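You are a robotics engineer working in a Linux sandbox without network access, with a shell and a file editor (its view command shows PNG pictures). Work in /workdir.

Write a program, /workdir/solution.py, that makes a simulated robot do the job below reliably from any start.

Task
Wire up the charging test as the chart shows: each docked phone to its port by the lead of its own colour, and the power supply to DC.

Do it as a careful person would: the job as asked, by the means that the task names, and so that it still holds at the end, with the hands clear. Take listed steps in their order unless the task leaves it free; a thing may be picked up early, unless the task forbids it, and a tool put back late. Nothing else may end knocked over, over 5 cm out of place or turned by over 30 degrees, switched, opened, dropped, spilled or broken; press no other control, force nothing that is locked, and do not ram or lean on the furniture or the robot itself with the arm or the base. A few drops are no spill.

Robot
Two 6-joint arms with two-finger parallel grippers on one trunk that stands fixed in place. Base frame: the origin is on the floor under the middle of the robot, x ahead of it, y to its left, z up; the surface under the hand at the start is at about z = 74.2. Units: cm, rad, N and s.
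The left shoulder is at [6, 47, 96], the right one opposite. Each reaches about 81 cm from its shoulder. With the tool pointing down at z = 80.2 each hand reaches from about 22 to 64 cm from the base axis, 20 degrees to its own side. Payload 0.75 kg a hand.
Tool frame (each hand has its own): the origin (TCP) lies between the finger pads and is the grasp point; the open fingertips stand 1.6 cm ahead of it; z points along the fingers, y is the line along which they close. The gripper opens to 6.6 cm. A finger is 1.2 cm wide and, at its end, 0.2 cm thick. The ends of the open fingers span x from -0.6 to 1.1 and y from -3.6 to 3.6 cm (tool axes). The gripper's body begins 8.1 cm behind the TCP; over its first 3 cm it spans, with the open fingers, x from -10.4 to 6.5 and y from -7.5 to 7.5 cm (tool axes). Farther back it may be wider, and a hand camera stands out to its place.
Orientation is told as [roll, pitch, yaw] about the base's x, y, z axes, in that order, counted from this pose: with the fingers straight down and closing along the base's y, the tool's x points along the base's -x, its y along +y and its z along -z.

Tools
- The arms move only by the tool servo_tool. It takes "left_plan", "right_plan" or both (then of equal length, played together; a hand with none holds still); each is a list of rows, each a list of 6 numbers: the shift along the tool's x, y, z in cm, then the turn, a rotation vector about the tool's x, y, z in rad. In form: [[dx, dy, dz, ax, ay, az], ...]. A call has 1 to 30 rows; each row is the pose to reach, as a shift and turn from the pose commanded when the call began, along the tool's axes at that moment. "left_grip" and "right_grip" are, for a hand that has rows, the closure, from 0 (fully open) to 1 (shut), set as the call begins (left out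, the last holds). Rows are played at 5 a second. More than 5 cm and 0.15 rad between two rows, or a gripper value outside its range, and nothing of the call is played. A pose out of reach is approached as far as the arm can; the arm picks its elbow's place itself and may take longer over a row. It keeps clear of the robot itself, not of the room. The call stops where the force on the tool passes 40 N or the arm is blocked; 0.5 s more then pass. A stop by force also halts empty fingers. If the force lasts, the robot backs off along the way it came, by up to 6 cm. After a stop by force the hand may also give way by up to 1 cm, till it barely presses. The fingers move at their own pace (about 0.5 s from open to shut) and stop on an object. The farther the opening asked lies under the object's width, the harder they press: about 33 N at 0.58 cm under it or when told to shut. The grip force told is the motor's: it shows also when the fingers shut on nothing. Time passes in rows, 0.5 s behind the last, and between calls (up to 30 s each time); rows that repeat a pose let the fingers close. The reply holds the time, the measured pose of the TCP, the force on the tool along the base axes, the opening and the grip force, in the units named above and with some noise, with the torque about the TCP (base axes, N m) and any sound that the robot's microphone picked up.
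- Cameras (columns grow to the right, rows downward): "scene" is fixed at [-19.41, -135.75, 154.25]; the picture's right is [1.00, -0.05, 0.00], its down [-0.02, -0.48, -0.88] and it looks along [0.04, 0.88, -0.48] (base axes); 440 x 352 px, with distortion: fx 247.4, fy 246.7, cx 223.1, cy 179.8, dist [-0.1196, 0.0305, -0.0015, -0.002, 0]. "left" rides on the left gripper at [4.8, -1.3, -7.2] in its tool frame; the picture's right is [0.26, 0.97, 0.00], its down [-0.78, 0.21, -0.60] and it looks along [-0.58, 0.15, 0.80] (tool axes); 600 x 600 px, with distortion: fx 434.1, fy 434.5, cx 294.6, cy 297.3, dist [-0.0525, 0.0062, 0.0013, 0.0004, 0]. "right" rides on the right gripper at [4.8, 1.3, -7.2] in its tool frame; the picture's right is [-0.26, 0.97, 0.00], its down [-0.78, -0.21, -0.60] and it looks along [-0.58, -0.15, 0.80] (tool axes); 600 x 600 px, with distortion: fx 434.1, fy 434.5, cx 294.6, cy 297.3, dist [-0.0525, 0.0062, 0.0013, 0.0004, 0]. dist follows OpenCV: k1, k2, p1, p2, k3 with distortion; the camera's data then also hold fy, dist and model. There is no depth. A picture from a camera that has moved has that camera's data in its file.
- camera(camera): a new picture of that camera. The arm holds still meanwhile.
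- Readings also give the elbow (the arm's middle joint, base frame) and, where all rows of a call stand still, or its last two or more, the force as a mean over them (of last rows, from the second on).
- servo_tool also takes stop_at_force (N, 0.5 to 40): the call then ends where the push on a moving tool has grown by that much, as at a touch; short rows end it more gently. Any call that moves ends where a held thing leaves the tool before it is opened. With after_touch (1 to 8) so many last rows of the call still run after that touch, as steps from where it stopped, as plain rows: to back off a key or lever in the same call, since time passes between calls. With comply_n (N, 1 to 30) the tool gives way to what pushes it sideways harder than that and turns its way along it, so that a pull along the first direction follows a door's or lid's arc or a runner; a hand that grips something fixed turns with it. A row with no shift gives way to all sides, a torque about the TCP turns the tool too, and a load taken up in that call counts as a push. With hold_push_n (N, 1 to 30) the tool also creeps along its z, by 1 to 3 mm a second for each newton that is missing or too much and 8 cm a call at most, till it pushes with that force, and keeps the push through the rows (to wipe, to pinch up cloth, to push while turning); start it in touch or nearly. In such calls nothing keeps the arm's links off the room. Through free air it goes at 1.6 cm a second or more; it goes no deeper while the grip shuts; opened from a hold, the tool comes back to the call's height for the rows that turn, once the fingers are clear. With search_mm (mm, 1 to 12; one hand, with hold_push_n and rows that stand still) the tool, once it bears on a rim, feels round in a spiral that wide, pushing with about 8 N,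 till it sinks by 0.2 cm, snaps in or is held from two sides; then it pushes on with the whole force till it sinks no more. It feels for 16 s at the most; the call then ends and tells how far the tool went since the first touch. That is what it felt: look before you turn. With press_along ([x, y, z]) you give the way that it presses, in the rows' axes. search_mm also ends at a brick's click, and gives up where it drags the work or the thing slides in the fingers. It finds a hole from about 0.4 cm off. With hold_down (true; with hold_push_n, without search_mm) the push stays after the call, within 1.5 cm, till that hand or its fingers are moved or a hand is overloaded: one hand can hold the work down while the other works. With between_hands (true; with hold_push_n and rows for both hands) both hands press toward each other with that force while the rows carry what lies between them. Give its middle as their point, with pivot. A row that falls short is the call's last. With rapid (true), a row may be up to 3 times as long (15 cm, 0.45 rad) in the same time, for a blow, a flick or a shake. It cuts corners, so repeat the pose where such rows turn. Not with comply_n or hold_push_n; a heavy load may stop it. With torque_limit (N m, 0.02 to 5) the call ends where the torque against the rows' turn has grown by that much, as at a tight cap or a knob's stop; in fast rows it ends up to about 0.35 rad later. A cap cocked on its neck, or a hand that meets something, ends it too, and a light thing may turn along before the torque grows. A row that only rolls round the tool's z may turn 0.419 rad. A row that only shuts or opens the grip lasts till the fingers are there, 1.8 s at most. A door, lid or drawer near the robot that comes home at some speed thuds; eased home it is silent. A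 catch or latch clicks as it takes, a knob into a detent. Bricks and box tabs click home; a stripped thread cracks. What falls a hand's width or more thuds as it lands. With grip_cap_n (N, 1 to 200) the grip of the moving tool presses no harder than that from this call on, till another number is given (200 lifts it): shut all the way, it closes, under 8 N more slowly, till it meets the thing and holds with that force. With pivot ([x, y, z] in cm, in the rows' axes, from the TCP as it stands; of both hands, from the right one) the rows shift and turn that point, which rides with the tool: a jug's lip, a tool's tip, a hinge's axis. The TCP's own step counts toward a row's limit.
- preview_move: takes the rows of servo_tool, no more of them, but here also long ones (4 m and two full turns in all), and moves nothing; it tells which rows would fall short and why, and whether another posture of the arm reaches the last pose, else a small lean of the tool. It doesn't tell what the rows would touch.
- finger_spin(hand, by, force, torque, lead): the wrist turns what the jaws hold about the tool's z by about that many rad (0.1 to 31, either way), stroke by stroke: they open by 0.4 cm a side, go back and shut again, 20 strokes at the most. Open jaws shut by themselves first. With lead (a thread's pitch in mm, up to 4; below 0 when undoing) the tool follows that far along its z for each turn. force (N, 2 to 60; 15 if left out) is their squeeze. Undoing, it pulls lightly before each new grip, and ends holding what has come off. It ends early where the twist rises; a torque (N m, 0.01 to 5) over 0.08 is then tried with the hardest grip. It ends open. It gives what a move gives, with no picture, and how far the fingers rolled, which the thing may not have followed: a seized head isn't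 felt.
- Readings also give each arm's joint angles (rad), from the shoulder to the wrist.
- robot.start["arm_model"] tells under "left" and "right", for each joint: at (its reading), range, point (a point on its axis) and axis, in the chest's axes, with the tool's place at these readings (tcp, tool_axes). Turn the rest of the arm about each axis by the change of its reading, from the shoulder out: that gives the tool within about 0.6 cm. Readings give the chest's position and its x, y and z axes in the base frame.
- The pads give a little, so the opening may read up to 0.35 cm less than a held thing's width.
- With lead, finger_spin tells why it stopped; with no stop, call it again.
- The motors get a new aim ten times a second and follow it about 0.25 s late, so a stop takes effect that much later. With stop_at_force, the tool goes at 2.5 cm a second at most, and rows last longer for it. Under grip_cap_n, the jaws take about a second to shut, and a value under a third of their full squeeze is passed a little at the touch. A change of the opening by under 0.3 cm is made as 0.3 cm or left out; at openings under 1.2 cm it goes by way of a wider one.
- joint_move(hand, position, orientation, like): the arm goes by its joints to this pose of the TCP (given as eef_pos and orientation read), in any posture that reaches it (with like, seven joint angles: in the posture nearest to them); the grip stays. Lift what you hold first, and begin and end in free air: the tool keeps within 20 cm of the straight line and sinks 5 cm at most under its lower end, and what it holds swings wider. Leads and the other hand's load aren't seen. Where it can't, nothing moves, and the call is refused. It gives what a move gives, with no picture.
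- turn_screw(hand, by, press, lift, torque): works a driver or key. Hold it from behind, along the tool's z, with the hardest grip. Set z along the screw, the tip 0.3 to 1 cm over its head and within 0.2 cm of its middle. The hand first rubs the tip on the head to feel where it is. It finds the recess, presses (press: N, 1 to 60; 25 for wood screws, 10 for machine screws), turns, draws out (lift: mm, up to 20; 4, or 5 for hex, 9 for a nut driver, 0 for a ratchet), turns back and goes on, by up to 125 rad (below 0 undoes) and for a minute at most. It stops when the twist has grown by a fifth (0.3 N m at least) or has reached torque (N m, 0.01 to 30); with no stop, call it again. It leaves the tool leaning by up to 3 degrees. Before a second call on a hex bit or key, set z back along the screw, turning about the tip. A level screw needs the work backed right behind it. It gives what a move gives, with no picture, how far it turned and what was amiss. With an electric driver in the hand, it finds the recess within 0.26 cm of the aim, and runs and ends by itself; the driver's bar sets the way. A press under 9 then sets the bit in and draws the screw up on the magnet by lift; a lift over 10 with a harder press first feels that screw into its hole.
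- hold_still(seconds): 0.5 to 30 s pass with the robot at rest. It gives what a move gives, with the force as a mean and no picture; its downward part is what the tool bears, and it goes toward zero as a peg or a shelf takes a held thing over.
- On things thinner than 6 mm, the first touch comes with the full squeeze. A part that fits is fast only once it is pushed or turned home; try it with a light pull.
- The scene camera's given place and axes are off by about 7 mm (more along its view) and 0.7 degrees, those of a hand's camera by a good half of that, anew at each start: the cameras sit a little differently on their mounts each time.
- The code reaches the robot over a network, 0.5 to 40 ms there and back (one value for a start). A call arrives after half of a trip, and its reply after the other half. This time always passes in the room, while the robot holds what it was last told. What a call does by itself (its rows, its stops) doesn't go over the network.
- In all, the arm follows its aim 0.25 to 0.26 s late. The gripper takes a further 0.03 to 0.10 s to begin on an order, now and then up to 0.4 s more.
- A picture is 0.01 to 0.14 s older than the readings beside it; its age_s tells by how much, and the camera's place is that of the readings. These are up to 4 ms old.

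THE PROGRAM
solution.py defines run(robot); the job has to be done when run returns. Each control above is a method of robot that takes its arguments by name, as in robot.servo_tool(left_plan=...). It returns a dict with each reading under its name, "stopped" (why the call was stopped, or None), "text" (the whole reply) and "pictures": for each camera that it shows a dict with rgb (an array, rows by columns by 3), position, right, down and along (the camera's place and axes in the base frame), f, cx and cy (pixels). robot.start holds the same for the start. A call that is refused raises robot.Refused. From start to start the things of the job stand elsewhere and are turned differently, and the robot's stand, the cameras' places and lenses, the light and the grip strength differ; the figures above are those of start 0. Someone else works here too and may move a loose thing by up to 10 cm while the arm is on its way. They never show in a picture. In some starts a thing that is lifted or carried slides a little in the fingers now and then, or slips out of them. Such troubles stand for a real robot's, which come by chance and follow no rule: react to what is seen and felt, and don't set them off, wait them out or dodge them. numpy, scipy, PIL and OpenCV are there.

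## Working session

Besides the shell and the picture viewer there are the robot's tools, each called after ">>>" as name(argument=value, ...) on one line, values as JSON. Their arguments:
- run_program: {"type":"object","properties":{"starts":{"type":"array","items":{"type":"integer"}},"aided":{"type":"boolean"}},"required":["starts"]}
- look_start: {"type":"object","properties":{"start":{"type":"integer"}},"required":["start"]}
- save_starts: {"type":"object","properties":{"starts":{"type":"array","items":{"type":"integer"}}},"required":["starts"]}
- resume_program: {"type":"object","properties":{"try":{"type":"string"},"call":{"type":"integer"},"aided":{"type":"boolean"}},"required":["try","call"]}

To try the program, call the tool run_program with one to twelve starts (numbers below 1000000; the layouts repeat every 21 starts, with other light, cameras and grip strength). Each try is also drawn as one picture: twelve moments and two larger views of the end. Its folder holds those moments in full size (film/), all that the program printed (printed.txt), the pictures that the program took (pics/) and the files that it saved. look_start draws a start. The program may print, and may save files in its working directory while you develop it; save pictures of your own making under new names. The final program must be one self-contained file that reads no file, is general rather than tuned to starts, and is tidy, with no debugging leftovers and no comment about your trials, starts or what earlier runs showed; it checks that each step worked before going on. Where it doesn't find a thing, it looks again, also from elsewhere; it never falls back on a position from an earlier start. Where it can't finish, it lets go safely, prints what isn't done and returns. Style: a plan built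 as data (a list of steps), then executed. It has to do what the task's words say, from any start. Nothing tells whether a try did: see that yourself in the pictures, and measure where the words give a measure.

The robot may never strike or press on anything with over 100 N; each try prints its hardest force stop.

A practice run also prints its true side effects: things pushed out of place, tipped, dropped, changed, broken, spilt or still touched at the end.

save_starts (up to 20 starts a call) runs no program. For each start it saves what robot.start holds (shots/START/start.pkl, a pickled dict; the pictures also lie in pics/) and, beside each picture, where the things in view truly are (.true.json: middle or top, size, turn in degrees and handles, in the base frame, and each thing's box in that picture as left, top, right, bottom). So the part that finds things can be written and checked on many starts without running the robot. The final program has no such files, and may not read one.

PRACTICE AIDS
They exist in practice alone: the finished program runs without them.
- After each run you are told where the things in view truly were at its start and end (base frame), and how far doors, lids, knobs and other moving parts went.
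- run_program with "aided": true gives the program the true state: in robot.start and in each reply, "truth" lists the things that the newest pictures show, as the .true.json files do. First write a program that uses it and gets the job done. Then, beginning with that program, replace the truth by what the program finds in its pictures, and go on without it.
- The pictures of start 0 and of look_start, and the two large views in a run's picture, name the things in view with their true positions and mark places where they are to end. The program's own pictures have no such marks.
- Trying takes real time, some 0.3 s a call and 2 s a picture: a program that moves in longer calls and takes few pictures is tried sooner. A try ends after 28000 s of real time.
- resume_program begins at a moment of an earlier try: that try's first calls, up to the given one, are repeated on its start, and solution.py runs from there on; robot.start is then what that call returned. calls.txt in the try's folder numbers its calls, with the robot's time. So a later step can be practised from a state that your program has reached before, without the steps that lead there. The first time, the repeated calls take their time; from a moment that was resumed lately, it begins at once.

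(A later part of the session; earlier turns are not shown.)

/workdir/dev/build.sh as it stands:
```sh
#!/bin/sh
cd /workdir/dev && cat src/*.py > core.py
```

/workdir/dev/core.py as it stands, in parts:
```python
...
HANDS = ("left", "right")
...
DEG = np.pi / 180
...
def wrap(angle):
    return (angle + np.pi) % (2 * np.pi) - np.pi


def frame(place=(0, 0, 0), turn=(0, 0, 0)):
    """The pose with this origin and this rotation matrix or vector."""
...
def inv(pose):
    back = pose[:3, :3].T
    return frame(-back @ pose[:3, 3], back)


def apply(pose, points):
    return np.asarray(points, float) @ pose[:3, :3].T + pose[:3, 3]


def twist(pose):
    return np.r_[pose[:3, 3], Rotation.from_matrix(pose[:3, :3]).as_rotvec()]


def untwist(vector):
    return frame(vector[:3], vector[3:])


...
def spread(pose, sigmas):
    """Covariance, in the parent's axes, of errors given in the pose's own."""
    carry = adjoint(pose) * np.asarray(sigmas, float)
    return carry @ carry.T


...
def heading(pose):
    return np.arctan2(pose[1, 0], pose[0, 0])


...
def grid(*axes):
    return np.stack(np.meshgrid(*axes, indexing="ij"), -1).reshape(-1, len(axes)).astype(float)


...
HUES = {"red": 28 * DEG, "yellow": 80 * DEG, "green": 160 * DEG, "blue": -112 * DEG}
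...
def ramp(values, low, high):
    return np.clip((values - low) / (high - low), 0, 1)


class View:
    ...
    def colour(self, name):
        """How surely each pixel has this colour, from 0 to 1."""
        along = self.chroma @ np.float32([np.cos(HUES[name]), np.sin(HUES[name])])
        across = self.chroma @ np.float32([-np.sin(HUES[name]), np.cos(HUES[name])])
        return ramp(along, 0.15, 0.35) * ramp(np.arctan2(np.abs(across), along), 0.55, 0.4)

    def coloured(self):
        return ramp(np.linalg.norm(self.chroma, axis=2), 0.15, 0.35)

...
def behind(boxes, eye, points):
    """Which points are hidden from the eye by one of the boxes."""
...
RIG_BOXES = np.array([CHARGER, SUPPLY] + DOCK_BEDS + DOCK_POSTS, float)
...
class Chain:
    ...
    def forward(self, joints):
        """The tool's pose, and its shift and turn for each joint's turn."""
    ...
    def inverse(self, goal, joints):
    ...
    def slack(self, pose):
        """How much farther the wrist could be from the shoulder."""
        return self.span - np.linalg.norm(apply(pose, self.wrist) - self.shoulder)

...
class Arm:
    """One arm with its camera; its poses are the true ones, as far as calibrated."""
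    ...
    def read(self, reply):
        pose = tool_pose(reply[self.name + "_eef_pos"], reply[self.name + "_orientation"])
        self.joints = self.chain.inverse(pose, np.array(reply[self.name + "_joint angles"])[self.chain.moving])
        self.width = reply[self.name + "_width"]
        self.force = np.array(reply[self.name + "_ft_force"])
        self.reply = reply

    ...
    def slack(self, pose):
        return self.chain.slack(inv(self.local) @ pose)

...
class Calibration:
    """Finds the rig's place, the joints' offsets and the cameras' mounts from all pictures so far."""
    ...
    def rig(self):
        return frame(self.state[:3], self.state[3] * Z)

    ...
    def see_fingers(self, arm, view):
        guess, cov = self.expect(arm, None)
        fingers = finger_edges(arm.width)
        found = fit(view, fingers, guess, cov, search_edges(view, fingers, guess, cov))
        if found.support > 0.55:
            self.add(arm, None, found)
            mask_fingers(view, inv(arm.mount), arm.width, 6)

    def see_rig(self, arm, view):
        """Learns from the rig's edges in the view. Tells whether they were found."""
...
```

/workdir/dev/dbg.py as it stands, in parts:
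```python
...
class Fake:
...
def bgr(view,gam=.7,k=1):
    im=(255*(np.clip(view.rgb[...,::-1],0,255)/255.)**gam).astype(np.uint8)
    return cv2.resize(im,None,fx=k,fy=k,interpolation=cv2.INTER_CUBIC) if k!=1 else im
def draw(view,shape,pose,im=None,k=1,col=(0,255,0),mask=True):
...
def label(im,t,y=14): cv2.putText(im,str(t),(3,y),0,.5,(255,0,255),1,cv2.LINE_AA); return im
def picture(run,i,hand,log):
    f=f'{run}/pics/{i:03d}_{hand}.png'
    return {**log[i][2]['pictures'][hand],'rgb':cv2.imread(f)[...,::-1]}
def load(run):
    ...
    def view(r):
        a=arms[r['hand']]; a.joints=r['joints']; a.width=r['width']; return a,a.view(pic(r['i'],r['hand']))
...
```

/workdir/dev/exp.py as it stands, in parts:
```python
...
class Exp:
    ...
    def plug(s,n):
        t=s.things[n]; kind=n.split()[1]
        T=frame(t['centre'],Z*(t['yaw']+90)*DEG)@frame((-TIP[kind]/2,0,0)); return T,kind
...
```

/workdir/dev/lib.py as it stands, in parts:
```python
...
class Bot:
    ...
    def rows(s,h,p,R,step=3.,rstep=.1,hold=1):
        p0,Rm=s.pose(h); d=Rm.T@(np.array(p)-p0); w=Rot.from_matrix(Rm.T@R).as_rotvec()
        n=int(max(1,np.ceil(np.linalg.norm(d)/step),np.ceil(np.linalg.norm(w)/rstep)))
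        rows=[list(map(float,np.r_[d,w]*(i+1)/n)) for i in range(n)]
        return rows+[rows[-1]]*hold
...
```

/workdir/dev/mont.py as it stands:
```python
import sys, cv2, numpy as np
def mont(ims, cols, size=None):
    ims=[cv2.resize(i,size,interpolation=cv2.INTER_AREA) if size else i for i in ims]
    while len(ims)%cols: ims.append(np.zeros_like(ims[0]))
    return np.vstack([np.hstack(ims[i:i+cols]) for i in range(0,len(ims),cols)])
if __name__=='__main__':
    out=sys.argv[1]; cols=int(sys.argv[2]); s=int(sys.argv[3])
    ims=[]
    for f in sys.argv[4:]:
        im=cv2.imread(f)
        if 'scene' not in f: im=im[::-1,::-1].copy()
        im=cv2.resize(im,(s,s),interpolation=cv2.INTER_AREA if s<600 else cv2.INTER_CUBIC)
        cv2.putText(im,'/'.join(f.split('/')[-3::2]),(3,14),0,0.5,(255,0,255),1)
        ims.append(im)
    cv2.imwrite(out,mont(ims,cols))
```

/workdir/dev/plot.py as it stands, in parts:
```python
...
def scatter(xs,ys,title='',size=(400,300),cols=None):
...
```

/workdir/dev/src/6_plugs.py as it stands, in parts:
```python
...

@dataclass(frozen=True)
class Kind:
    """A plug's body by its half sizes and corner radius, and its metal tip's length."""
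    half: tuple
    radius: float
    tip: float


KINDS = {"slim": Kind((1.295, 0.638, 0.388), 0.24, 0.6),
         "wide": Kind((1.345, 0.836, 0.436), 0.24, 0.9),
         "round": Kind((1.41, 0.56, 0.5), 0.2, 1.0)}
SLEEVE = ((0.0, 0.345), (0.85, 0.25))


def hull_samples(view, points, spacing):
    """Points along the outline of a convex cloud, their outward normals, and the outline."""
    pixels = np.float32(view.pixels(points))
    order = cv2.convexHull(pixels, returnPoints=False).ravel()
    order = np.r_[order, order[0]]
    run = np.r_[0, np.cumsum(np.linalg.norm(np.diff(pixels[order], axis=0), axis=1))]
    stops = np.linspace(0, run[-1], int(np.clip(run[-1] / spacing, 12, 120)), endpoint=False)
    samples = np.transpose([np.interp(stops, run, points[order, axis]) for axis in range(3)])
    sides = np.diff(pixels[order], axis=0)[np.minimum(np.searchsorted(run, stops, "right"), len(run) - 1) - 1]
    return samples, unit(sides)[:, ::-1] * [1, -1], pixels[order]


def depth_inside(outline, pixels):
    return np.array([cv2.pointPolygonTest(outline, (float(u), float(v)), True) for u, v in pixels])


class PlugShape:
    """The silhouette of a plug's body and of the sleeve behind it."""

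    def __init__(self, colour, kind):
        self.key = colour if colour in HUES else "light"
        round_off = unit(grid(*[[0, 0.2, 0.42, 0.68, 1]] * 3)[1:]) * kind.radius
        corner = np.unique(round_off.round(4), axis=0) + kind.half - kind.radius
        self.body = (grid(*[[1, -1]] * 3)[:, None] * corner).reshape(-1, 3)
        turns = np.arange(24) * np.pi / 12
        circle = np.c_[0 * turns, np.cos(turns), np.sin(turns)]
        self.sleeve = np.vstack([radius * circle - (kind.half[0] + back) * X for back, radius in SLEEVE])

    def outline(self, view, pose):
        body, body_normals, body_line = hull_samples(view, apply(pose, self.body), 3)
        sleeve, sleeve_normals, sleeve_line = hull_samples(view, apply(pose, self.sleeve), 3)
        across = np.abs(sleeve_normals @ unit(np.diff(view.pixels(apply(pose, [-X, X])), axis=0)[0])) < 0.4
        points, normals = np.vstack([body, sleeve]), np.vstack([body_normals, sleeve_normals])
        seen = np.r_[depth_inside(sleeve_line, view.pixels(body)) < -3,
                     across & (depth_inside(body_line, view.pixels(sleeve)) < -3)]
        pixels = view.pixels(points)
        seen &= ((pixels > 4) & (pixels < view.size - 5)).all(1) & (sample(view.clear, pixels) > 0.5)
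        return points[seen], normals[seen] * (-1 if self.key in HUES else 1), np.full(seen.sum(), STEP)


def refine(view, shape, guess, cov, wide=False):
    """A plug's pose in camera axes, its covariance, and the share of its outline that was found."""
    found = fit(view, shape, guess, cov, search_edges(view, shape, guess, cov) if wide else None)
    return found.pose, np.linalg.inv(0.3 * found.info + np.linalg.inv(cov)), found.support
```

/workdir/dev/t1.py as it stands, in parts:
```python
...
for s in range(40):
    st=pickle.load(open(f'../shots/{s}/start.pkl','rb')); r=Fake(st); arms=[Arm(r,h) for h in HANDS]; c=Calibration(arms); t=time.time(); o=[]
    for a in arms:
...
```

```bash
cd /workdir/dev; for s in 0 4 9; do sed -n '/^aligned/,$p' ../runs/014_start$s/out.txt | cut -c1-220; done
```

```text
aligned 7 [-0.17 -0.13 -0.08 -0.12  0.28 -0.01]
  adv [-0.16 -0.13 -0.08 -0.12  0.28 -0.01] [ 1.27  2.97 -0.7 ]
  adv [-0.05 -0.11 -0.09 -0.02  0.28  0.05] [-1.7 -0.1 -0.2]
  adv [ 0.    0.01 -0.08  0.08  0.27  0.11] [-0.88  0.6   0.3 ]
  push 1 [ 0.01  0.01 -0.09 -0.12  0.33  0.28] [-2.09 -0.24  1.2 ] None 1.59 []
  push 2 [ 0.06  0.03 -0.1   0.07  0.05  0.23] [2.32 8.63 0.1 ] None 1.59 []
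  push 4 [ 0.11  0.04 -0.12 -0.13 -0.12  0.51] [1.99 9.7  0.5 ] None 1.59 []
  push 6 [ 0.11  0.02 -0.09 -0.52 -0.18  0.96] [-3.77  1.27 -2.5 ] None 1.59 []
  push 8 [ 0.18 -0.03 -0.07 -0.47 -0.12  0.76] [-7.14  1.69 -2.5 ] None 1.59 []
  push 10 [ 0.29 -0.01 -0.09 -0.62 -0.23  0.67] [-11.26  -1.01  -0.7 ] None 1.59 []
  push 12 [ 0.35  0.01 -0.1  -0.82 -0.46  0.9 ] [-11.88  -0.88  -0.5 ] None 1.59 []
  push 14 [ 0.41  0.01 -0.13 -0.96 -0.52  0.92] [-16.08  -2.88  -0.7 ] None 1.59 []
  push 16 [ 0.42  0.01 -0.13 -1.06 -0.52  0.81] [-17.34   0.2    1.9 ] None 1.59 []
  push 18 [ 0.49  0.03 -0.09 -1.16 -0.75  0.86] [-16.79   1.57  -1.7 ] None 1.59 []
  push 20 [ 0.46  0.01 -0.05 -1.21 -0.75  0.95] [ 0.15  1.33 -1.2 ] stopped in row 2 (right hand): the arm was blocked; the commanded pose is now the measured one 1.59 ['stops so far: 1', 'stopped in row 2 (right hand): 
59 right pushed (np.float64(0.61), 48, array([ 0.01, -0.01, -0.01,  0.03,  0.03, -0.02]))
  relaxed [ 0.44 -0.01 -0.05 -1.22 -0.63  0.79] [-1.84 -4.95 -3.4 ]
61 right relaxed (np.float64(0.6), 47, array([ 0.01, -0.01, -0.01,  0.03,  0.04, -0.  ]))
  in hand relaxed [-0.18  0.07  0.17  0.9  -1.61  0.56] 0.75
  open [ 0.27  0.01  0.12 -0.4  -2.2   1.35]
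63 right open (np.float64(0.58), 43, array([ 0.  , -0.01,  0.01,  0.  ,  0.04,  0.03]))
66 right after (np.float64(0.66), 119, array([ 0.  ,  0.  ,  0.03,  0.04, -0.04, -0.01]))
[('red slim plug', array([-3.74, -1.25, -2.58]), -108.0, 90), ('red wide plug', array([-1.12, -0.44,  0.12]), -94.0, 93)]
aligned 9 [-0.08 -0.01 -0.01  0.04 -0.05 -0.04]
  adv [-0.05 -0.04 -0.01  0.04  0.07 -0.05] [-1.58  0.53 -0.1 ]
  adv [ 0.01 -0.06 -0.01  0.14  0.07 -0.05] [-2.4   0.54  0.7 ]
  adv [ 0.05 -0.08 -0.01  0.14  0.07 -0.05] [-3.69  0.32  1.3 ]
  push 1 [ 0.07 -0.09 -0.02  0.14  0.24 -0.05] [-3.54  0.56  0.8 ] None 1.17 []
  push 2 [ 0.11 -0.1  -0.    0.2   0.35 -0.13] [-4.46  0.12  0.5 ] None 1.17 []
  push 4 [ 0.14 -0.1  -0.    0.3   0.45 -0.48] [-7.15  1.41  0.6 ] None 1.17 []
  push 6 [ 0.22 -0.08 -0.02  0.49  0.23 -0.25] [-7.28 -0.16  1.3 ] None 1.17 []
  push 8 [ 0.3  -0.06 -0.04  0.4   0.34 -0.25] [-11.18  -1.03   0.4 ] None 1.17 []
  push 10 [ 0.35 -0.05 -0.05  0.55  0.33 -0.73] [-13.07   0.35   1.  ] None 1.17 []
  push 12 [ 0.52 -0.04  0.    0.39 -0.06 -0.59] [-9.75 -0.99 -0.7 ] None 1.17 []
  push 14 [ 0.71 -0.04 -0.02  0.29  0.05 -0.36] [-15.3   -0.62   0.8 ] None 1.17 ['heard: snap']
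  push 16 [ 0.73 -0.03 -0.03  0.49  0.23 -0.25] [-22.31   1.45   4.3 ] None 1.17 []
  push 18 [ 0.74 -0.04 -0.03  0.54  0.34 -0.22] [-25.42   1.5    3.7 ] None 1.17 []
  push 20 [ 0.74 -0.05 -0.04  0.5   0.45 -0.25] [-23.82   1.69   3.4 ] None 1.17 []
  push 22 [ 0.78 -0.05 -0.06  0.49  0.23 -0.14] [-27.96   1.38   1.4 ] None 1.17 []
  push 24 [ 0.79 -0.06 -0.06  0.49  0.23 -0.25] [-28.98   1.33   1.7 ] None 1.17 []
  push 26 [ 0.84 -0.06 -0.06  0.39  0.23 -0.19] [-31.63   0.78   3.  ] None 1.17 []
  push 28 [ 0.84 -0.07 -0.07  0.39  0.22 -0.31] [-34.17   1.48   4.3 ] None 1.17 []
  push 30 [ 0.81 -0.04 -0.04  0.59  0.11 -0.08] [-3.32 -0.72  5.9 ] stopped in row 2 (left hand): the force on the tool passed its limit at 40 N (the readings are from after the stop); the commanded pose is now the measu
66 left pushed (np.float64(0.57), 53, array([ 0.  ,  0.02,  0.05, -0.02, -0.03,  0.  ]))
  relaxed [ 0.79 -0.03 -0.04  0.58  0.13 -0.03] [-4.41 -0.07  5.5 ]
68 left relaxed (np.float64(0.58), 54, array([ 0.  ,  0.01,  0.03, -0.03, -0.03,  0.01]))
  in hand relaxed [-0.07 -0.02  0.36 -0.4  -7.82 -0.47] 0.68
  open [ 0.7  -0.19  0.39  0.12 -7.88 -0.38]
70 left open (np.float64(0.52), 51, array([-0.01, -0.  ,  0.02, -0.02, -0.02,  0.02]))
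73 left after (np.float64(0.66), 134, array([ 0.  , -0.03, -0.  ,  0.04,  0.06,  0.01]))
[('green slim plug', array([-1.18,  0.08,  0.16]), -104.0, 90)]
aligned 9 [-0.14 -0.05  0.15 -0.31 -0.24  0.14]
  adv [-0.06  0.09  0.28 -0.21 -0.3   0.3 ] [-1.11 -0.49 -0.4 ]
  adv [-0.03  0.1   0.3  -0.21 -0.3   0.31] [-1.7   0.42 -0.3 ]
  adv [ 0.15  0.09  0.24 -0.21 -0.25  0.19] [-2.2  -0.08  0.  ]
  push 1 [ 0.16  0.13  0.21 -0.21 -0.13  0.31] [-0.46  3.9  -0.5 ] None 1.08 []
  push 2 [ 0.16  0.12  0.21 -0.36 -0.14  0.52] [-2.8   0.33 -1.3 ] None 1.08 []
  push 4 [ 0.17  0.11  0.21 -0.31 -0.36  0.15] [-2.56  4.13 -1.4 ] None 1.08 []
  push 6 [ 0.17  0.12  0.2  -0.52 -0.36  0.34] [-5.67  2.96 -0.9 ] None 1.08 []
  push 8 [ 0.17  0.12  0.2  -0.46 -0.31  0.47] [-6.96  4.27 -0.9 ] None 1.08 []
  push 10 [ 0.18  0.11  0.19 -0.72 -0.43  0.64] [-13.22  -1.77  -0.5 ] None 1.08 []
  push 12 [ 0.18  0.11  0.19 -0.93 -0.43  0.66] [-17.32  -2.02   0.5 ] None 1.08 []
  push 14 [ 0.18  0.11  0.18 -1.08 -0.71  0.47] [-17.2   -0.03   1.1 ] None 1.08 []
  push 16 [ 0.19  0.11  0.18 -1.17 -0.83  0.65] [-17.38   1.88   0.5 ] None 1.08 []
  push 18 [ 0.19  0.11  0.18 -1.17 -0.94  0.54] [-19.07   3.19  -2.2 ] None 1.08 []
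  push 20 [ 0.19  0.11  0.17 -1.43 -0.95  0.88] [-21.68   2.02  -0.5 ] None 1.08 []
  push 22 [ 0.13  0.18  0.21 -1.38 -0.95  0.96] [ 5.21 10.35 -1.2 ] stopped in row 2 (right hand): the arm was blocked; the commanded pose is now the measured one 1.08 ['stops so far: 1', 'stopped in row 2 (right hand): 
62 right pushed (np.float64(0.61), 56, array([-0.  ,  0.  , -0.04,  0.  ,  0.03,  0.02]))
  relaxed [ 0.12  0.19  0.21 -1.26 -1.05  1.  ] [ 1.84  3.48 -0.1 ]
64 right relaxed (np.float64(0.61), 56, array([-0.  ,  0.  , -0.03,  0.02,  0.03,  0.05]))
  in hand relaxed [ 0.09 -0.02 -0.02 -2.15 -1.01 -0.04] 0.65
  open [ 0.21  0.11  0.14 -3.59 -1.93  0.95]
66 right open (np.float64(0.69), 57, array([-0.01,  0.01,  0.  , -0.01, -0.02,  0.04]))
69 right after (np.float64(0.73), 151, array([ 0.02, -0.  ,  0.02,  0.03, -0.01,  0.03]))
[('black round plug', array([-2.03,  0.8 , -2.46]), -63.0, 90)]
```

```bash
cd /workdir/dev; cat > an8.py <<'E'
from dbg import *
E=[];Tq=[]
for s,h in ((0,'right'),(4,'left'),(9,'right')):
    log,st,pic=load(f'014_start{s}'); a=Arm(Fake(st),h); aim=a.chain.forward(a.aim)[0]; qa=a.aim; t0=0; rows=[]
    for name,k,o in log[1:]:
        if h+'_plan' in k:
            aim=aim@untwist(np.array(k[h+'_plan'][-1])); qa=a.chain.inverse(aim,qa); a.read(o); T,J=a.chain.forward(a.joints)
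            tau=-J.T@np.r_[a.force,np.array(o[h+'_moment'])*100]/100
            rows.append(np.r_[o['t']-t0,np.linalg.norm(T[:3,3]-aim[:3,3]),np.linalg.norm(twist(T@inv(aim))[3:]),a.chain.slack(aim),(qa-a.joints)*1e3,tau])
            if o['stopped']: print(o['stopped']); break
        t0=o.get('t',t0)
    R=np.array(rows); print(R[-14:]); E.append(R[-20:-1,4:10]); Tq.append(R[-20:-1,10:])
    print([np.polyfit(E[-1][:,j],Tq[-1][:,j],1)*[1000,1] for j in range(6)])
E
python3 an8.py
```

```text
stopped in row 2 (right hand): the arm was blocked; the commanded pose is now the measured one
[[   0.7     0.21    0.01    3.35   -3.38   -1.58    8.65   -0.35  -12.35    1.9    -0.05   -0.1    -0.58   -0.13   -0.55   -0.03]
 [   0.7     0.2     0.      3.3    -3.02   -0.87    6.85   -0.64   -9.31    1.88   -0.34   -0.46   -1.49   -0.28   -1.21    0.03]
 [   0.8     0.31    0.      3.25   -4.52   -2.65   10.76   -1.65   -9.95    2.06   -0.22    0.09   -0.97   -0.17   -0.96   -0.01]
 [   0.9     0.7     0.01    3.24  -10.54   -4.93   14.41   -7.34  -13.87    8.13   -0.45    0.39   -1.06   -0.23   -1.2    -0.01]
 [   0.9     1.13    0.01    3.23  -17.15   -3.8     8.55   -5.37   -7.4     0.19   -1.81    1.32    1.13   -0.19    0.59   -0.02]
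 [   1.      2.03    0.03    3.2   -30.48   -3.67    4.47   -9.38   -6.3     1.92   -2.38    1.71    1.47   -0.3     0.8    -0.05]
 [   0.9     2.96    0.05    3.16  -43.85   -3.12    1.71  -15.74   -8.56    9.92   -1.99   -1.86   -2.2    -0.91   -1.03    0.06]
 [   0.9     3.78    0.05    3.15  -54.74   -3.67    2.21  -25.72  -11.36    9.27   -3.75   -2.22   -2.7    -1.42   -1.25    0.06]
 [   1.      4.67    0.06    3.11  -67.77   -9.37    9.94  -31.95  -18.04    8.95   -4.68   -1.79   -3.18   -1.76   -1.85    0.01]
 [   0.9     5.64    0.08    3.04  -82.26   -9.27    5.54  -34.39  -17.35    7.77   -4.88   -1.85   -3.31   -1.91   -2.05   -0.06]
 [   0.9     6.56    0.09    3.    -95.27  -11.59    6.79  -40.96  -20.47    8.28   -6.21   -2.54   -4.28   -2.33   -2.51   -0.02]
 [   0.9     7.53    0.1     2.95 -108.97  -13.42    8.47  -48.78  -25.69    6.55   -8.03   -0.67   -2.98   -2.57   -2.03   -0.04]
 [   1.      8.41    0.11    2.94 -121.95  -15.24    9.75  -52.84  -27.54    5.65   -8.29   -2.75   -3.88   -2.97   -1.9    -0.06]
 [   1.1     9.37    0.12    2.9  -135.48  -11.36    1.33  -59.97  -26.31    4.4    -0.05   -0.64   -1.13   -0.27   -0.76    0.01]]
[array([72.07,  0.4 ]), array([157.13,   0.11]), array([74.08, -2.28]), array([55.5 ,  0.02]), array([96.21,  0.13]), array([ 3.75, -0.02])]
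stopped in row 2 (left hand): the force on the tool passed its limit at 40 N (the readings are from after the stop); the commanded pose is now the measured one
[[  1.     0.81   0.02  15.39  -9.64   2.54  -8.16 -25.   -13.34  25.45   0.07  -1.12  -3.8   -0.28  -1.78  -0.  ]
 [  1.1    1.08   0.03  15.31 -15.74  -0.05  -9.99  -8.4  -16.35   3.85  -0.75  -0.75  -3.48  -0.38  -1.58  -0.01]
 [  1.     1.39   0.03  15.18 -18.61  -1.16 -12.08 -19.13 -18.75  11.2   -1.87  -1.88  -5.09  -0.68  -2.05  -0.  ]
 [  0.9    1.71   0.04  15.06 -21.71  -1.01 -17.22 -24.39 -18.13  22.71  -1.48  -1.82  -5.62  -0.59  -2.35   0.04]
 [  1.     1.91   0.04  14.96 -25.17  -2.13 -20.61 -15.7  -13.78   9.06  -1.55  -2.25  -4.93  -0.62  -1.97  -0.02]
 [  0.9    2.21   0.05  14.75 -29.08  -4.47 -20.16 -22.97 -19.08   9.44  -2.32  -2.26  -6.34  -0.86  -2.5   -0.04]
 [  0.9    2.66   0.06  14.52 -35.91  -2.7  -26.79 -19.54 -26.36   0.96  -2.35  -1.6   -7.95  -1.03  -3.46  -0.07]
 [  0.9    2.98   0.06  14.46 -40.36  -4.08 -27.42 -25.77 -32.37   3.56  -2.86  -2.46  -9.26  -1.15  -3.94  -0.02]
 [  1.     3.3    0.07  14.4  -44.07  -5.08 -28.83 -35.59 -36.47  10.32  -2.41  -2.56  -9.    -1.04  -4.03  -0.01]
 [  0.9    3.6    0.07  14.35 -48.82  -6.99 -32.4  -26.97 -35.36  -2.91  -3.19  -4.36 -11.09  -1.49  -4.62  -0.13]
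 [  0.9    3.95   0.08  14.26 -53.07  -6.76 -37.2  -30.24 -35.79  -1.24  -3.42  -4.33 -11.32  -1.46  -4.71  -0.09]
 [  0.9    4.22   0.08  14.21 -56.39  -8.55 -37.89 -36.7  -38.15   1.37  -4.16  -3.99 -11.72  -1.58  -4.85  -0.08]
 [  1.     4.58   0.09  14.11 -60.68  -8.41 -42.95 -39.4  -38.77   2.6   -4.14  -3.69 -12.25  -1.67  -5.17  -0.15]
 [  0.9    4.89   0.09  14.06 -66.89  -8.27 -47.19 -26.96 -43.48 -14.94  -0.41   2.56  -0.43  -0.11  -0.59  -0.03]]
[array([75.23,  0.35]), array([298.82,  -1.44]), array([300.91,  -0.2 ]), array([36.87, -0.04]), array([108.18,  -0.51]), array([ 2.35, -0.04])]
stopped in row 2 (right hand): the arm was blocked; the commanded pose is now the measured one
[[   0.7     0.39    0.      2.77   -4.91    7.07   -6.23   -0.9    -0.66   -1.68    0.24   -1.05   -2.03   -0.19   -1.53    0.01]
 [   0.7     0.3     0.      2.71   -3.6     2.72    0.73   -2.35   -3.73   -0.6     0.24   -0.98   -2.09   -0.19   -1.65   -0.  ]
 [   1.      0.7     0.01    2.71   -8.97   -0.16    5.25   -9.73   -6.83    4.01   -0.69   -0.63   -1.19   -0.41   -0.85   -0.01]
 [   0.9     1.11    0.02    2.69  -14.85    0.08    3.55  -13.27   -7.83    7.81   -0.25   -1.81   -2.55   -0.41   -1.67    0.03]
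 [   1.      1.98    0.02    2.68  -27.83   -1.14    2.14  -16.37   -9.29   -2.91   -1.7    -1.47   -1.87   -0.84   -1.11   -0.03]
 [   0.9     2.84    0.04    2.67  -39.82   -3.27    3.67  -23.99  -13.66    1.02   -2.56   -1.7    -2.5    -1.16   -1.65   -0.06]
 [   0.9     3.71    0.05    2.66  -50.73   -2.56    0.26  -34.44  -12.94    3.94   -3.78   -1.71   -2.49   -1.49   -1.53   -0.  ]
 [   1.      4.56    0.06    2.65  -63.11   -4.69    1.14  -39.23  -16.84    5.97   -4.09   -2.72   -4.42   -1.91   -2.92   -0.04]
 [   0.9     5.43    0.08    2.63  -75.47   -7.62    4.63  -46.42  -23.56    7.21   -5.84   -2.57   -4.79   -2.31   -3.32   -0.03]
 [   0.9     6.31    0.08    2.62  -89.09  -10.1     5.03  -47.6   -26.86   -0.44   -6.57   -1.96   -4.19   -2.59   -2.98   -0.12]
 [   1.      7.18    0.09    2.61 -101.26   -9.76    1.06  -53.32  -26.07    0.23   -7.46   -2.21   -4.14   -2.74   -2.79   -0.08]
 [   0.9     8.05    0.1     2.6  -113.47  -10.14   -1.1   -59.08  -27.04   -3.8    -8.85   -3.88   -5.01   -3.38   -2.73   -0.08]
 [   0.9     8.91    0.12    2.58 -125.29  -11.44   -1.27  -66.51  -30.01    2.53   -9.56   -3.18   -5.03   -3.51   -3.03   -0.08]
 [   1.1     9.86    0.13    2.57 -138.06  -11.21   -2.61  -75.75  -31.37    3.05   -0.78    0.27    0.72   -0.13    0.61   -0.04]]
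[array([81.77,  0.63]), array([126.48,  -1.22]), array([49.22, -2.7 ]), array([52.92,  0.05]), array([73.7, -0.9]), array([-0.1 , -0.02])]
```

```bash
cd /workdir/dev; cat > an9.py <<'E'
from dbg import *
from plot import *
ims=[]
for s,h in ((0,'right'),(4,'left'),(9,'right')):
    log,st,pic=load(f'013_start{s}'); a=Arm(Fake(st),h); aim=a.chain.forward(a.aim)[0]; qa=a.aim; seqs=[]; cur=None
    for name,k,o in log[1:]:
        if h+'_plan' in k:
            aim=aim@untwist(np.array(k[h+'_plan'][-1])); qa=a.chain.inverse(aim,qa); a.read(o); T,J=a.chain.forward(a.joints)
            if o['stopped']: break
            if len(k[h+'_plan'])>2: cur=[]; seqs.append(cur)
            cur.append(np.r_[T[:3,3],aim[:3,3],a.joints*1e3,qa*1e3,a.force])
    seqs=[np.array(q) for q in seqs if len(q)>10]
    if s==9:
        for q in seqs[:3]: print(np.c_[q[:,:6]-np.tile(q[0,:3],2),q[:,6:11]-q[0,6:11],q[:,12:17]-q[:,6:11],q[:,18:]][:11])
    for j in range(3):
        ims.append(scatter([q[1:6,12+j]-q[:5,6+j] for q in seqs],[np.diff(q[:6,6+j]) for q in seqs],f's{s} j{j}: dq vs aim-q_before',(600,400)))
cv2.imwrite('z.png',mont(ims,3))
E
python3 an9.py
```

```text
Traceback (most recent call last):
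  File "/workdir/dev/an9.py", line 16, in <module>
    ims.append(scatter([q[1:6,12+j]-q[:5,6+j] for q in seqs],[np.diff(q[:6,6+j]) for q in seqs],f's{s} j{j}: dq vs aim-q_before',(600,400)))
               ~~~~~~~^^^^^^^^^^^^^^^^^^^^^^^^^^^^^^^^^^^^^^^^^^^^^^^^^^^^^^^^^^^^^^^^^^^^^^^^^^^^^^^^^^^^^^^^^^^^^^^^^^^^^^^^^^^^^^^^^^^^^
  File "/workdir/dev/plot.py", line 3, in scatter
    im=np.full((size[1],size[0],3),255,np.uint8); X=np.concatenate(xs);Y=np.concatenate(ys)
                                                    ~~~~~~~~~~~~~~^^^^
ValueError: need at least one array to concatenate
```

```bash
cd /workdir/dev; sed -i "s/if o\['stopped'\]: break/if o['stopped']: qa=a.joints; aim=T/" an9.py; python3 an9.py; grep -n "stopped" ../runs/013_start4/calls.txt | head
```

```text
[[  0.     0.     0.     0.08   0.01  -0.25   0.     0.     0.     0.     0.    -0.55   6.03  -2.57  -2.99  -4.33  -4.7   -6.7    0.5 ]
 [  0.18   0.12  -0.2    0.38   0.    -0.45  -1.35  12.12 -17.06   0.99   2.22  -3.5    5.9   -2.89  -1.74  -3.41  -3.9   -6.7    1.2 ]
 [  0.5   -0.04  -0.26   0.66  -0.1   -0.48  -7.66  16.81 -24.7    3.73   3.14  -2.31   6.11  -3.87  -2.51  -3.01  -4.8   -6.8    2.  ]
 [  0.68   0.04  -0.19   0.82  -0.08  -0.47  -9.39  24.73 -43.08   6.59  11.87  -2.55   3.95   2.44  -3.38  -6.81  -5.4   -6.9    1.5 ]
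 [  0.73   0.07  -0.24   0.91  -0.12  -0.51  -9.79  28.47 -48.86   7.15  13.55  -3.76   1.89   6.33  -3.56  -8.95  -4.2   -7.     0.9 ]
 [  0.78  -0.    -0.25   0.97  -0.18  -0.52 -11.04  27.94 -47.45   6.8   13.06  -4.09   1.76   6.37  -3.08  -9.8   -3.7   -5.6    1.7 ]
 [  0.88  -0.04  -0.26   1.07  -0.18  -0.52 -12.85  29.53 -50.31   7.44  13.47  -3.68   3.36   2.79  -2.63  -7.81  -4.5   -7.2    1.9 ]
 [  0.97   0.03  -0.21   1.17  -0.18  -0.52 -13.97  32.13 -57.33  10.13  14.41  -3.94   3.99   3.29  -4.22  -6.32  -3.1   -5.8    0.2 ]
 [  1.08  -0.01  -0.29   1.27  -0.18  -0.52 -15.5   37.06 -64.41   9.89  17.51  -3.79   2.33   3.77  -2.88  -6.95  -5.3   -6.    -0.3 ]
 [  1.12  -0.02  -0.31   1.37  -0.18  -0.52 -16.65  39.2  -68.64  12.62  19.86  -4.02   3.5    1.33  -4.5   -6.78  -4.5   -7.8    0.9 ]
 [  1.23  -0.    -0.32   1.47  -0.18  -0.52 -17.81  46.33 -82.89  14.42  28.09  -4.24  -0.28   8.81  -5.19 -12.45  -7.1   -9.2    1.7 ]]
[[  0.     0.     0.     0.03  -0.03  -0.31   0.     0.     0.     0.     0.    -2.34   4.84  -0.45   5.22  -4.69  -4.4   -7.     1.1 ]
 [  0.15   0.11  -0.24   0.33  -0.03  -0.55  -1.61  11.89 -15.8    3.07   1.67  -5.     5.9   -2.18   4.18  -3.87  -4.5   -7.3    0.9 ]
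 [  0.45  -0.04  -0.39   0.6   -0.13  -0.6   -7.66  17.42 -22.01   5.56   0.18  -3.73   5.37  -4.26   3.51  -1.25  -4.7   -7.7    1.1 ]
 [  0.63   0.02  -0.36   0.74  -0.11  -0.53  -9.46  24.16 -36.33   7.04   5.38  -3.75   3.16  -1.53   4.15  -0.72  -4.9   -6.3    0.4 ]
 [  0.69   0.04  -0.19   0.82  -0.13  -0.49 -10.1   24.12 -42.17   8.58  10.45  -4.39   3.89   1.4    3.43  -4.26  -5.2   -6.5    1.3 ]
 [  0.72   0.03  -0.28   0.87  -0.17  -0.58 -10.96  26.15 -43.43   9.79   9.45  -4.66   3.35   2.87   2.04  -5.25  -3.2   -4.5    1.2 ]
 [  0.74   0.01  -0.28   0.91  -0.2   -0.6  -11.27  26.7  -44.54   9.59  10.63  -5.23   2.96   4.3    2.31  -7.23  -3.7   -3.8    1.1 ]
 [  0.84  -0.06  -0.3    1.01  -0.2   -0.6  -12.98  28.9  -48.23   9.25  13.09  -4.91   3.96   1.55   3.74  -7.25  -4.1   -5.7    1.7 ]
 [  1.    -0.09  -0.32   1.11  -0.2   -0.6  -15.61  29.58 -48.32   9.02   8.    -3.67   6.52  -4.89   5.06   0.31  -5.2   -7.     0.4 ]
 [  1.09  -0.06  -0.27   1.21  -0.2   -0.6  -17.62  37.6  -67.98  17.2   22.29  -3.03   1.77   8.17  -2.02 -11.47  -6.    -7.5    1.3 ]
 [  1.07  -0.06  -0.35   1.3   -0.2   -0.6  -17.46  39.22 -68.75  17.65  22.52  -4.57   3.46   2.25  -1.37  -9.16  -4.9   -7.2    0.8 ]]
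[[  0.     0.     0.     0.13  -0.02  -0.25   0.     0.     0.     0.     0.    -2.26   8.43  -8.61   1.59   0.54  -4.9   -6.5    0.3 ]
 [  0.21   0.04  -0.19   0.43  -0.01  -0.44  -2.84  12.71 -19.43   3.62   6.92  -3.56   8.12  -7.63   0.33  -2.4   -5.7   -6.7    0.4 ]
 [  0.53   0.06  -0.17   0.72  -0.03  -0.47  -7.31  20.85 -36.22   6.56  10.83  -3.4    8.44  -6.82   0.13  -1.04  -4.4   -6.3    1.3 ]
 [  0.73   0.04  -0.25   0.88  -0.08  -0.52 -10.33  27.55 -46.88   8.09  13.29  -3.08   5.79  -2.58  -0.25  -2.32  -4.7   -6.5    1.7 ]
 [  0.8    0.05  -0.22   0.96  -0.1   -0.5  -11.12  28.5  -49.55   8.04  13.31  -3.67   5.98  -2.73   0.49  -1.33  -5.3   -7.6    1.4 ]
 [  0.8    0.05  -0.22   1.01  -0.14  -0.51 -11.12  28.5  -49.55   8.04  13.31  -4.79   6.16  -2.68   0.69  -1.96  -4.8   -7.8    0.7 ]
 [  0.9   -0.02  -0.23   1.06  -0.18  -0.52 -13.32  30.   -52.52   9.44  15.04  -3.71   4.83   0.35  -0.52  -4.32  -3.7   -3.8    0.3 ]
 [  1.07  -0.02  -0.2    1.16  -0.18  -0.52 -15.61  33.77 -60.83  10.36  17.08  -2.8    4.29   2.16  -0.36  -3.86  -4.9   -6.2    0.2 ]
 [  1.1   -0.03  -0.19   1.26  -0.18  -0.53 -15.97  34.91 -63.48  10.36  19.09  -3.82   6.42  -1.78   0.72  -3.33  -5.2   -6.8    0.9 ]
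 [  1.17  -0.04  -0.22   1.36  -0.18  -0.53 -17.04  37.25 -67.13  10.88  19.88  -4.12   7.38  -4.79   1.28  -1.54  -3.9   -6.3    1.6 ]
 [  1.23  -0.05  -0.3    1.45  -0.18  -0.53 -18.26  41.93 -74.35  13.19  23.56  -4.27   6.05  -4.32   0.06  -2.6   -5.9   -8.4    0.5 ]]
```

```bash
cd /workdir/dev; python3 - <<'E'
p='src/6_plugs.py'; s=open(p).read()
s=s.replace('''class PlugShape:
    """The silhouette of a plug's body and of the sleeve behind it."""

    def __init__(self, colour, kind):
        self.key = colour if colour in HUES else "light"
''','''class Plug:
    """One sort of plug: its colour, its kind, and the silhouette of its body and sleeve."""

    def __init__(self, colour, name):
        self.colour, self.name = colour, name
        self.kind = kind = KINDS[name]
        self.key = colour if colour in HUES else "light"
        self.nose = frame((kind.half[0] + kind.tip) * X)
''')
s=s.replace('''    def outline(self, view, pose):
        body, body_normals''','''    def __str__(self):
        return f"{self.colour} {self.name} plug"

    def template(self, view, pose):
        """Weights that reward the silhouette and punish its surroundings, centred on the plug."""
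        scale = view.focal[0] / pose[2, 3]
        reach = int(3.2 * scale)
        middle = view.pixels(pose[:3, 3]) - reach

        def filled(points):
            image = np.zeros((2 * reach + 1,) * 2, np.uint8)
            corners = np.int32(16 * (view.pixels(apply(pose, points)) - middle))
            return cv2.fillConvexPoly(image, cv2.convexHull(corners), 1, shift=4)

        body, sleeve = filled(self.body[::5]), filled(self.sleeve)
        cable = filled(grid([-self.kind.half[0] - 0.6, -4], [-0.6, 0.6], [-0.2, 0.2]))
        away = cv2.distanceTransform(1 - (body | sleeve), cv2.DIST_L2, 3)
        around = (away > 0) & (away < 0.45 * scale) & (cable == 0)
        inside = body + 2.0 * (sleeve > body)
        return np.float32(inside / inside.sum() - around / around.sum())

    def outline(self, view, pose):
        body, body_normals''')
s+='''@dataclass
class Sighting:
    """A plug seen lying on the mat."""
    plug: Plug
    pose: np.ndarray
    score: float


def lead_mask(view, colour, scale):
    """How surely each pixel belongs to a lead of this colour; scale is in pixels a cm."""
    if colour in HUES:
        return view.colour(colour)
    light = cv2.GaussianBlur(view.light, (0, 0), 1)
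    size = int(2.4 * scale) | 1
    ground = cv2.morphologyEx(light, cv2.MORPH_CLOSE, np.ones((size, size), np.uint8))
    return ramp(ground - light, 0.16, 0.32) * (1 - view.coloured())


def on_plane(view, camera, pixels, height):
    """Where the pixels' rays meet a level plane, and how deep in the picture that is."""
    rays = view.rays(pixels) @ camera[:3, :3].T
    depth = (height - camera[2, 3]) / np.minimum(rays[..., 2], -1e-3)
    return camera[:3, 3] + depth[..., None] * rays, depth


def lying(plug, place, yaw, roll=0.0):
    half = plug.kind.half
    height = half[2] * abs(np.cos(roll)) + half[1] * abs(np.sin(roll))
    return frame((place[0], place[1], height), yaw * Z) @ frame(turn=roll * X)


def find_plugs(view, camera, plugs, boxes):
    """The plugs of one colour that lie on the mat in this view; all poses are in rig axes."""
    pixels = grid(np.arange(view.size[1]), np.arange(view.size[0]))[:, ::-1].reshape(*view.clear.shape, 2)
    places, depth = on_plane(view, camera, pixels, 0.45)
    scale = view.focal[0] / depth
    usable = (view.clear > 0) & (depth < 60) & (places[..., 0] < 4) & (np.abs(places[..., 1]) < 62)
    if not usable.any():
        return []
    mask = lead_mask(view, plugs[0].colour, np.percentile(scale[usable], 90)) * view.clear
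    unsure = np.maximum(1 - view.clear, view.coloured())
    evidence = np.pad(np.maximum(mask, 0.4 * unsure), 300, constant_values=0.4).astype(np.float32)
    thick = cv2.distanceTransform(np.uint8(mask > 0.5), cv2.DIST_L2, 5) / scale
    peaks = np.argwhere((thick >= cv2.dilate(thick, np.ones((7, 7)))) & (thick > 0.34) & (thick < 1.3) & usable)
    peaks = peaks[~behind(boxes, camera[:3, 3], places[tuple(peaks.T)])]
    tried, found = [], []
    for row, column in sorted(peaks.tolist(), key=lambda peak: -thick[tuple(peak)]):
        place = places[row, column]
        if len(tried) < 14 and all(np.linalg.norm(place - other) > 1.2 for other in tried):
            tried.append(place)
            found.append(max((match_plug(view, camera, plug, place, evidence) for plug in plugs),
                             key=lambda sighting: sighting.score))
    best = []
    for sighting in sorted(found, key=lambda sighting: -sighting.score):
        if sighting.score > 0.3 and all(np.linalg.norm((sighting.pose - other.pose)[:3, 3]) > 1.5 for other in best):
            best.append(sighting)
    return best


def match_plug(view, camera, plug, place, evidence):
    """The best pose near a place for this plug: first by its area, then by its outline."""
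    def trial(yaw):
        pose = inv(camera) @ lying(plug, place, yaw)
        template, slide = plug.template(view, pose), int(1.2 * view.focal[0] / pose[2, 3])
        middle = np.round(view.pixels(pose[:3, 3])).astype(int)
        (left, top), (right, bottom) = (middle + 300 + sign * (len(template) // 2 + slide) for sign in (-1, 1))
        scores = cv2.matchTemplate(evidence[top:bottom + 1, left:right + 1], template, cv2.TM_CCORR)
        _, score, _, at = cv2.minMaxLoc(scores)
        return score, yaw, tuple(middle + at - slide)

    coarse = max(trial(yaw) for yaw in np.arange(-180, 180, 20) * DEG)
    area, yaw, pixel = max(coarse, *(trial(coarse[1] + turn * DEG) for turn in (-7, 7)))
    pose = lying(plug, on_plane(view, camera, np.array(pixel), plug.kind.half[2])[0], yaw)
    if area < 0.4:
        return Sighting(plug, pose, 0.0)
    guess = inv(camera) @ pose
    seen, _, support = refine(view, plug, guess, spread(guess, [0.2, 0.2, 0.08, 0.05, 0.05, 0.1]))
    return Sighting(plug, camera @ seen, area * min(support / 0.7, 1.05))


'''
open(p,'w').write(s)
E
./build.sh
cat > t3.py <<'E'
from dbg import *
PL={c:[Plug(c,'slim'),Plug(c,'wide')] for c in HUES}; PL['black']=[Plug('black','round')]
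ims=[]; good=[]; bad=[]; miss=0; t0=time.time()
for s in range(0,40,1):
    st=pickle.load(open(f'../shots/{s}/start.pkl','rb')); r=Fake(st); arms=[Arm(r,h) for h in HANDS]; c=Calibration(arms); V=[]
    for a in arms:
        v=a.view(st['pictures'][a.name]); c.see_fingers(a,v); V.append((v,c.see_rig(a,v)))
    for a,(v,f) in zip(arms,V):
        if f is None or f.support<.55: continue
        T=[t for t in json.load(open(f'../shots/{s}/pics/000_{a.name}.true.json'))['things'] if 'plug' in t['name']]
        C=inv(f.pose); im=bgr(v); flag=False; hit=set()
        for col,pl in PL.items():
            for g in find_plugs(v,C,pl,RIG_BOXES):
                W=c.rig@g.pose; m=[t for t in T if t['name']==str(g.plug) and np.linalg.norm(W[:2,3]-t['centre'][:2])<2.5 and abs(wrap(heading(W)-(t['yaw']+90)*DEG))<.25]
                (good if m else bad).append((round(g.score,2),s,str(g.plug))); flag|=not m; hit|={id(t) for t in m}
                draw(v,g.plug,inv(C)@g.pose,im,col=(0,255,0) if m else (0,0,255)); cv2.putText(im,f'{g.plug.name[0]}{g.score:.2f}',tuple(v.pixels((inv(C)@g.pose)[:3,3]).astype(int)+12),0,.5,(255,255,255))
        for t in T:
            u=v.pixels(apply(inv(c.rig@C),t['centre']))
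            if id(t) not in hit and (u>25).all() and (u<575).all() and cv2.erode(v.clear,np.ones((31,31)))[int(u[1]),int(u[0])]: miss+=1; flag=True; cv2.circle(im,tuple(u.astype(int)),25,(255,0,255))
        if flag: ims.append(label(im[200:],s))
print(len(good),sorted(good)[:25],np.median([g[0] for g in good]),'\nbad',len(bad),sorted(bad)[::-1][:25],miss,time.time()-t0)
cv2.imwrite('z.png',mont(ims[:12],3))
E
python3 t3.py
```

```text
356 [(np.float64(0.3), 12, 'black round plug'), (np.float64(0.3), 19, 'red slim plug'), (np.float64(0.31), 2, 'blue slim plug'), (np.float64(0.33), 6, 'black round plug'), (np.float64(0.34), 25, 'black round plug'), (np.float64(0.34), 26, 'black round plug'), (np.float64(0.35), 28, 'black round plug'), (np.float64(0.35), 32, 'black round plug'), (np.float64(0.36), 9, 'red slim plug'), (np.float64(0.36), 25, 'black round plug'), (np.float64(0.38), 23, 'black round plug'), (np.float64(0.39), 35, 'black round plug'), (np.float64(0.4), 3, 'black round plug'), (np.float64(0.4), 5, 'black round plug'), (np.float64(0.4), 34, 'black round plug'), (np.float64(0.41), 22, 'black round plug'), (np.float64(0.42), 7, 'blue slim plug'), (np.float64(0.43), 17, 'black round plug'), (np.float64(0.44), 1, 'black round plug'), (np.float64(0.44), 30, 'yellow slim plug'), (np.float64(0.44), 31, 'black round plug'), (np.float64(0.45), 9, 'black round plug'), (np.float64(0.46), 9, 'yellow slim plug'), (np.float64(0.46), 35, 'black round plug'), (np.float64(0.46), 38, 'yellow slim plug')] 0.92 
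bad 569 [(np.float64(0.68), 28, 'blue slim plug'), (np.float64(0.67), 30, 'red slim plug'), (np.float64(0.66), 35, 'black round plug'), (np.float64(0.65), 16, 'black round plug'), (np.float64(0.64), 2, 'black round plug'), (np.float64(0.63), 22, 'black round plug'), (np.float64(0.62), 26, 'yellow slim plug'), (np.float64(0.61), 26, 'black round plug'), (0.61, 17, 'yellow slim plug'), (np.float64(0.61), 2, 'black round plug'), (np.float64(0.6), 36, 'black round plug'), (np.float64(0.6), 35, 'yellow slim plug'), (np.float64(0.6), 28, 'yellow slim plug'), (np.float64(0.6), 16, 'black round plug'), (np.float64(0.6), 9, 'black round plug'), (np.float64(0.59), 24, 'black round plug'), (np.float64(0.59), 23, 'black round plug'), (np.float64(0.58), 24, 'black round plug'), (np.float64(0.58), 23, 'black round plug'), (np.float64(0.57), 39, 'black round plug'), (np.float64(0.57), 27, 'black round plug'), (np.float64(0.57), 25, 'black round plug'), (np.float64(0.57), 23, 'yellow slim plug'), (np.float64(0.57), 16, 'black round plug'), (np.float64(0.57), 10, 'red slim plug')] 27 83.08638787269592
```

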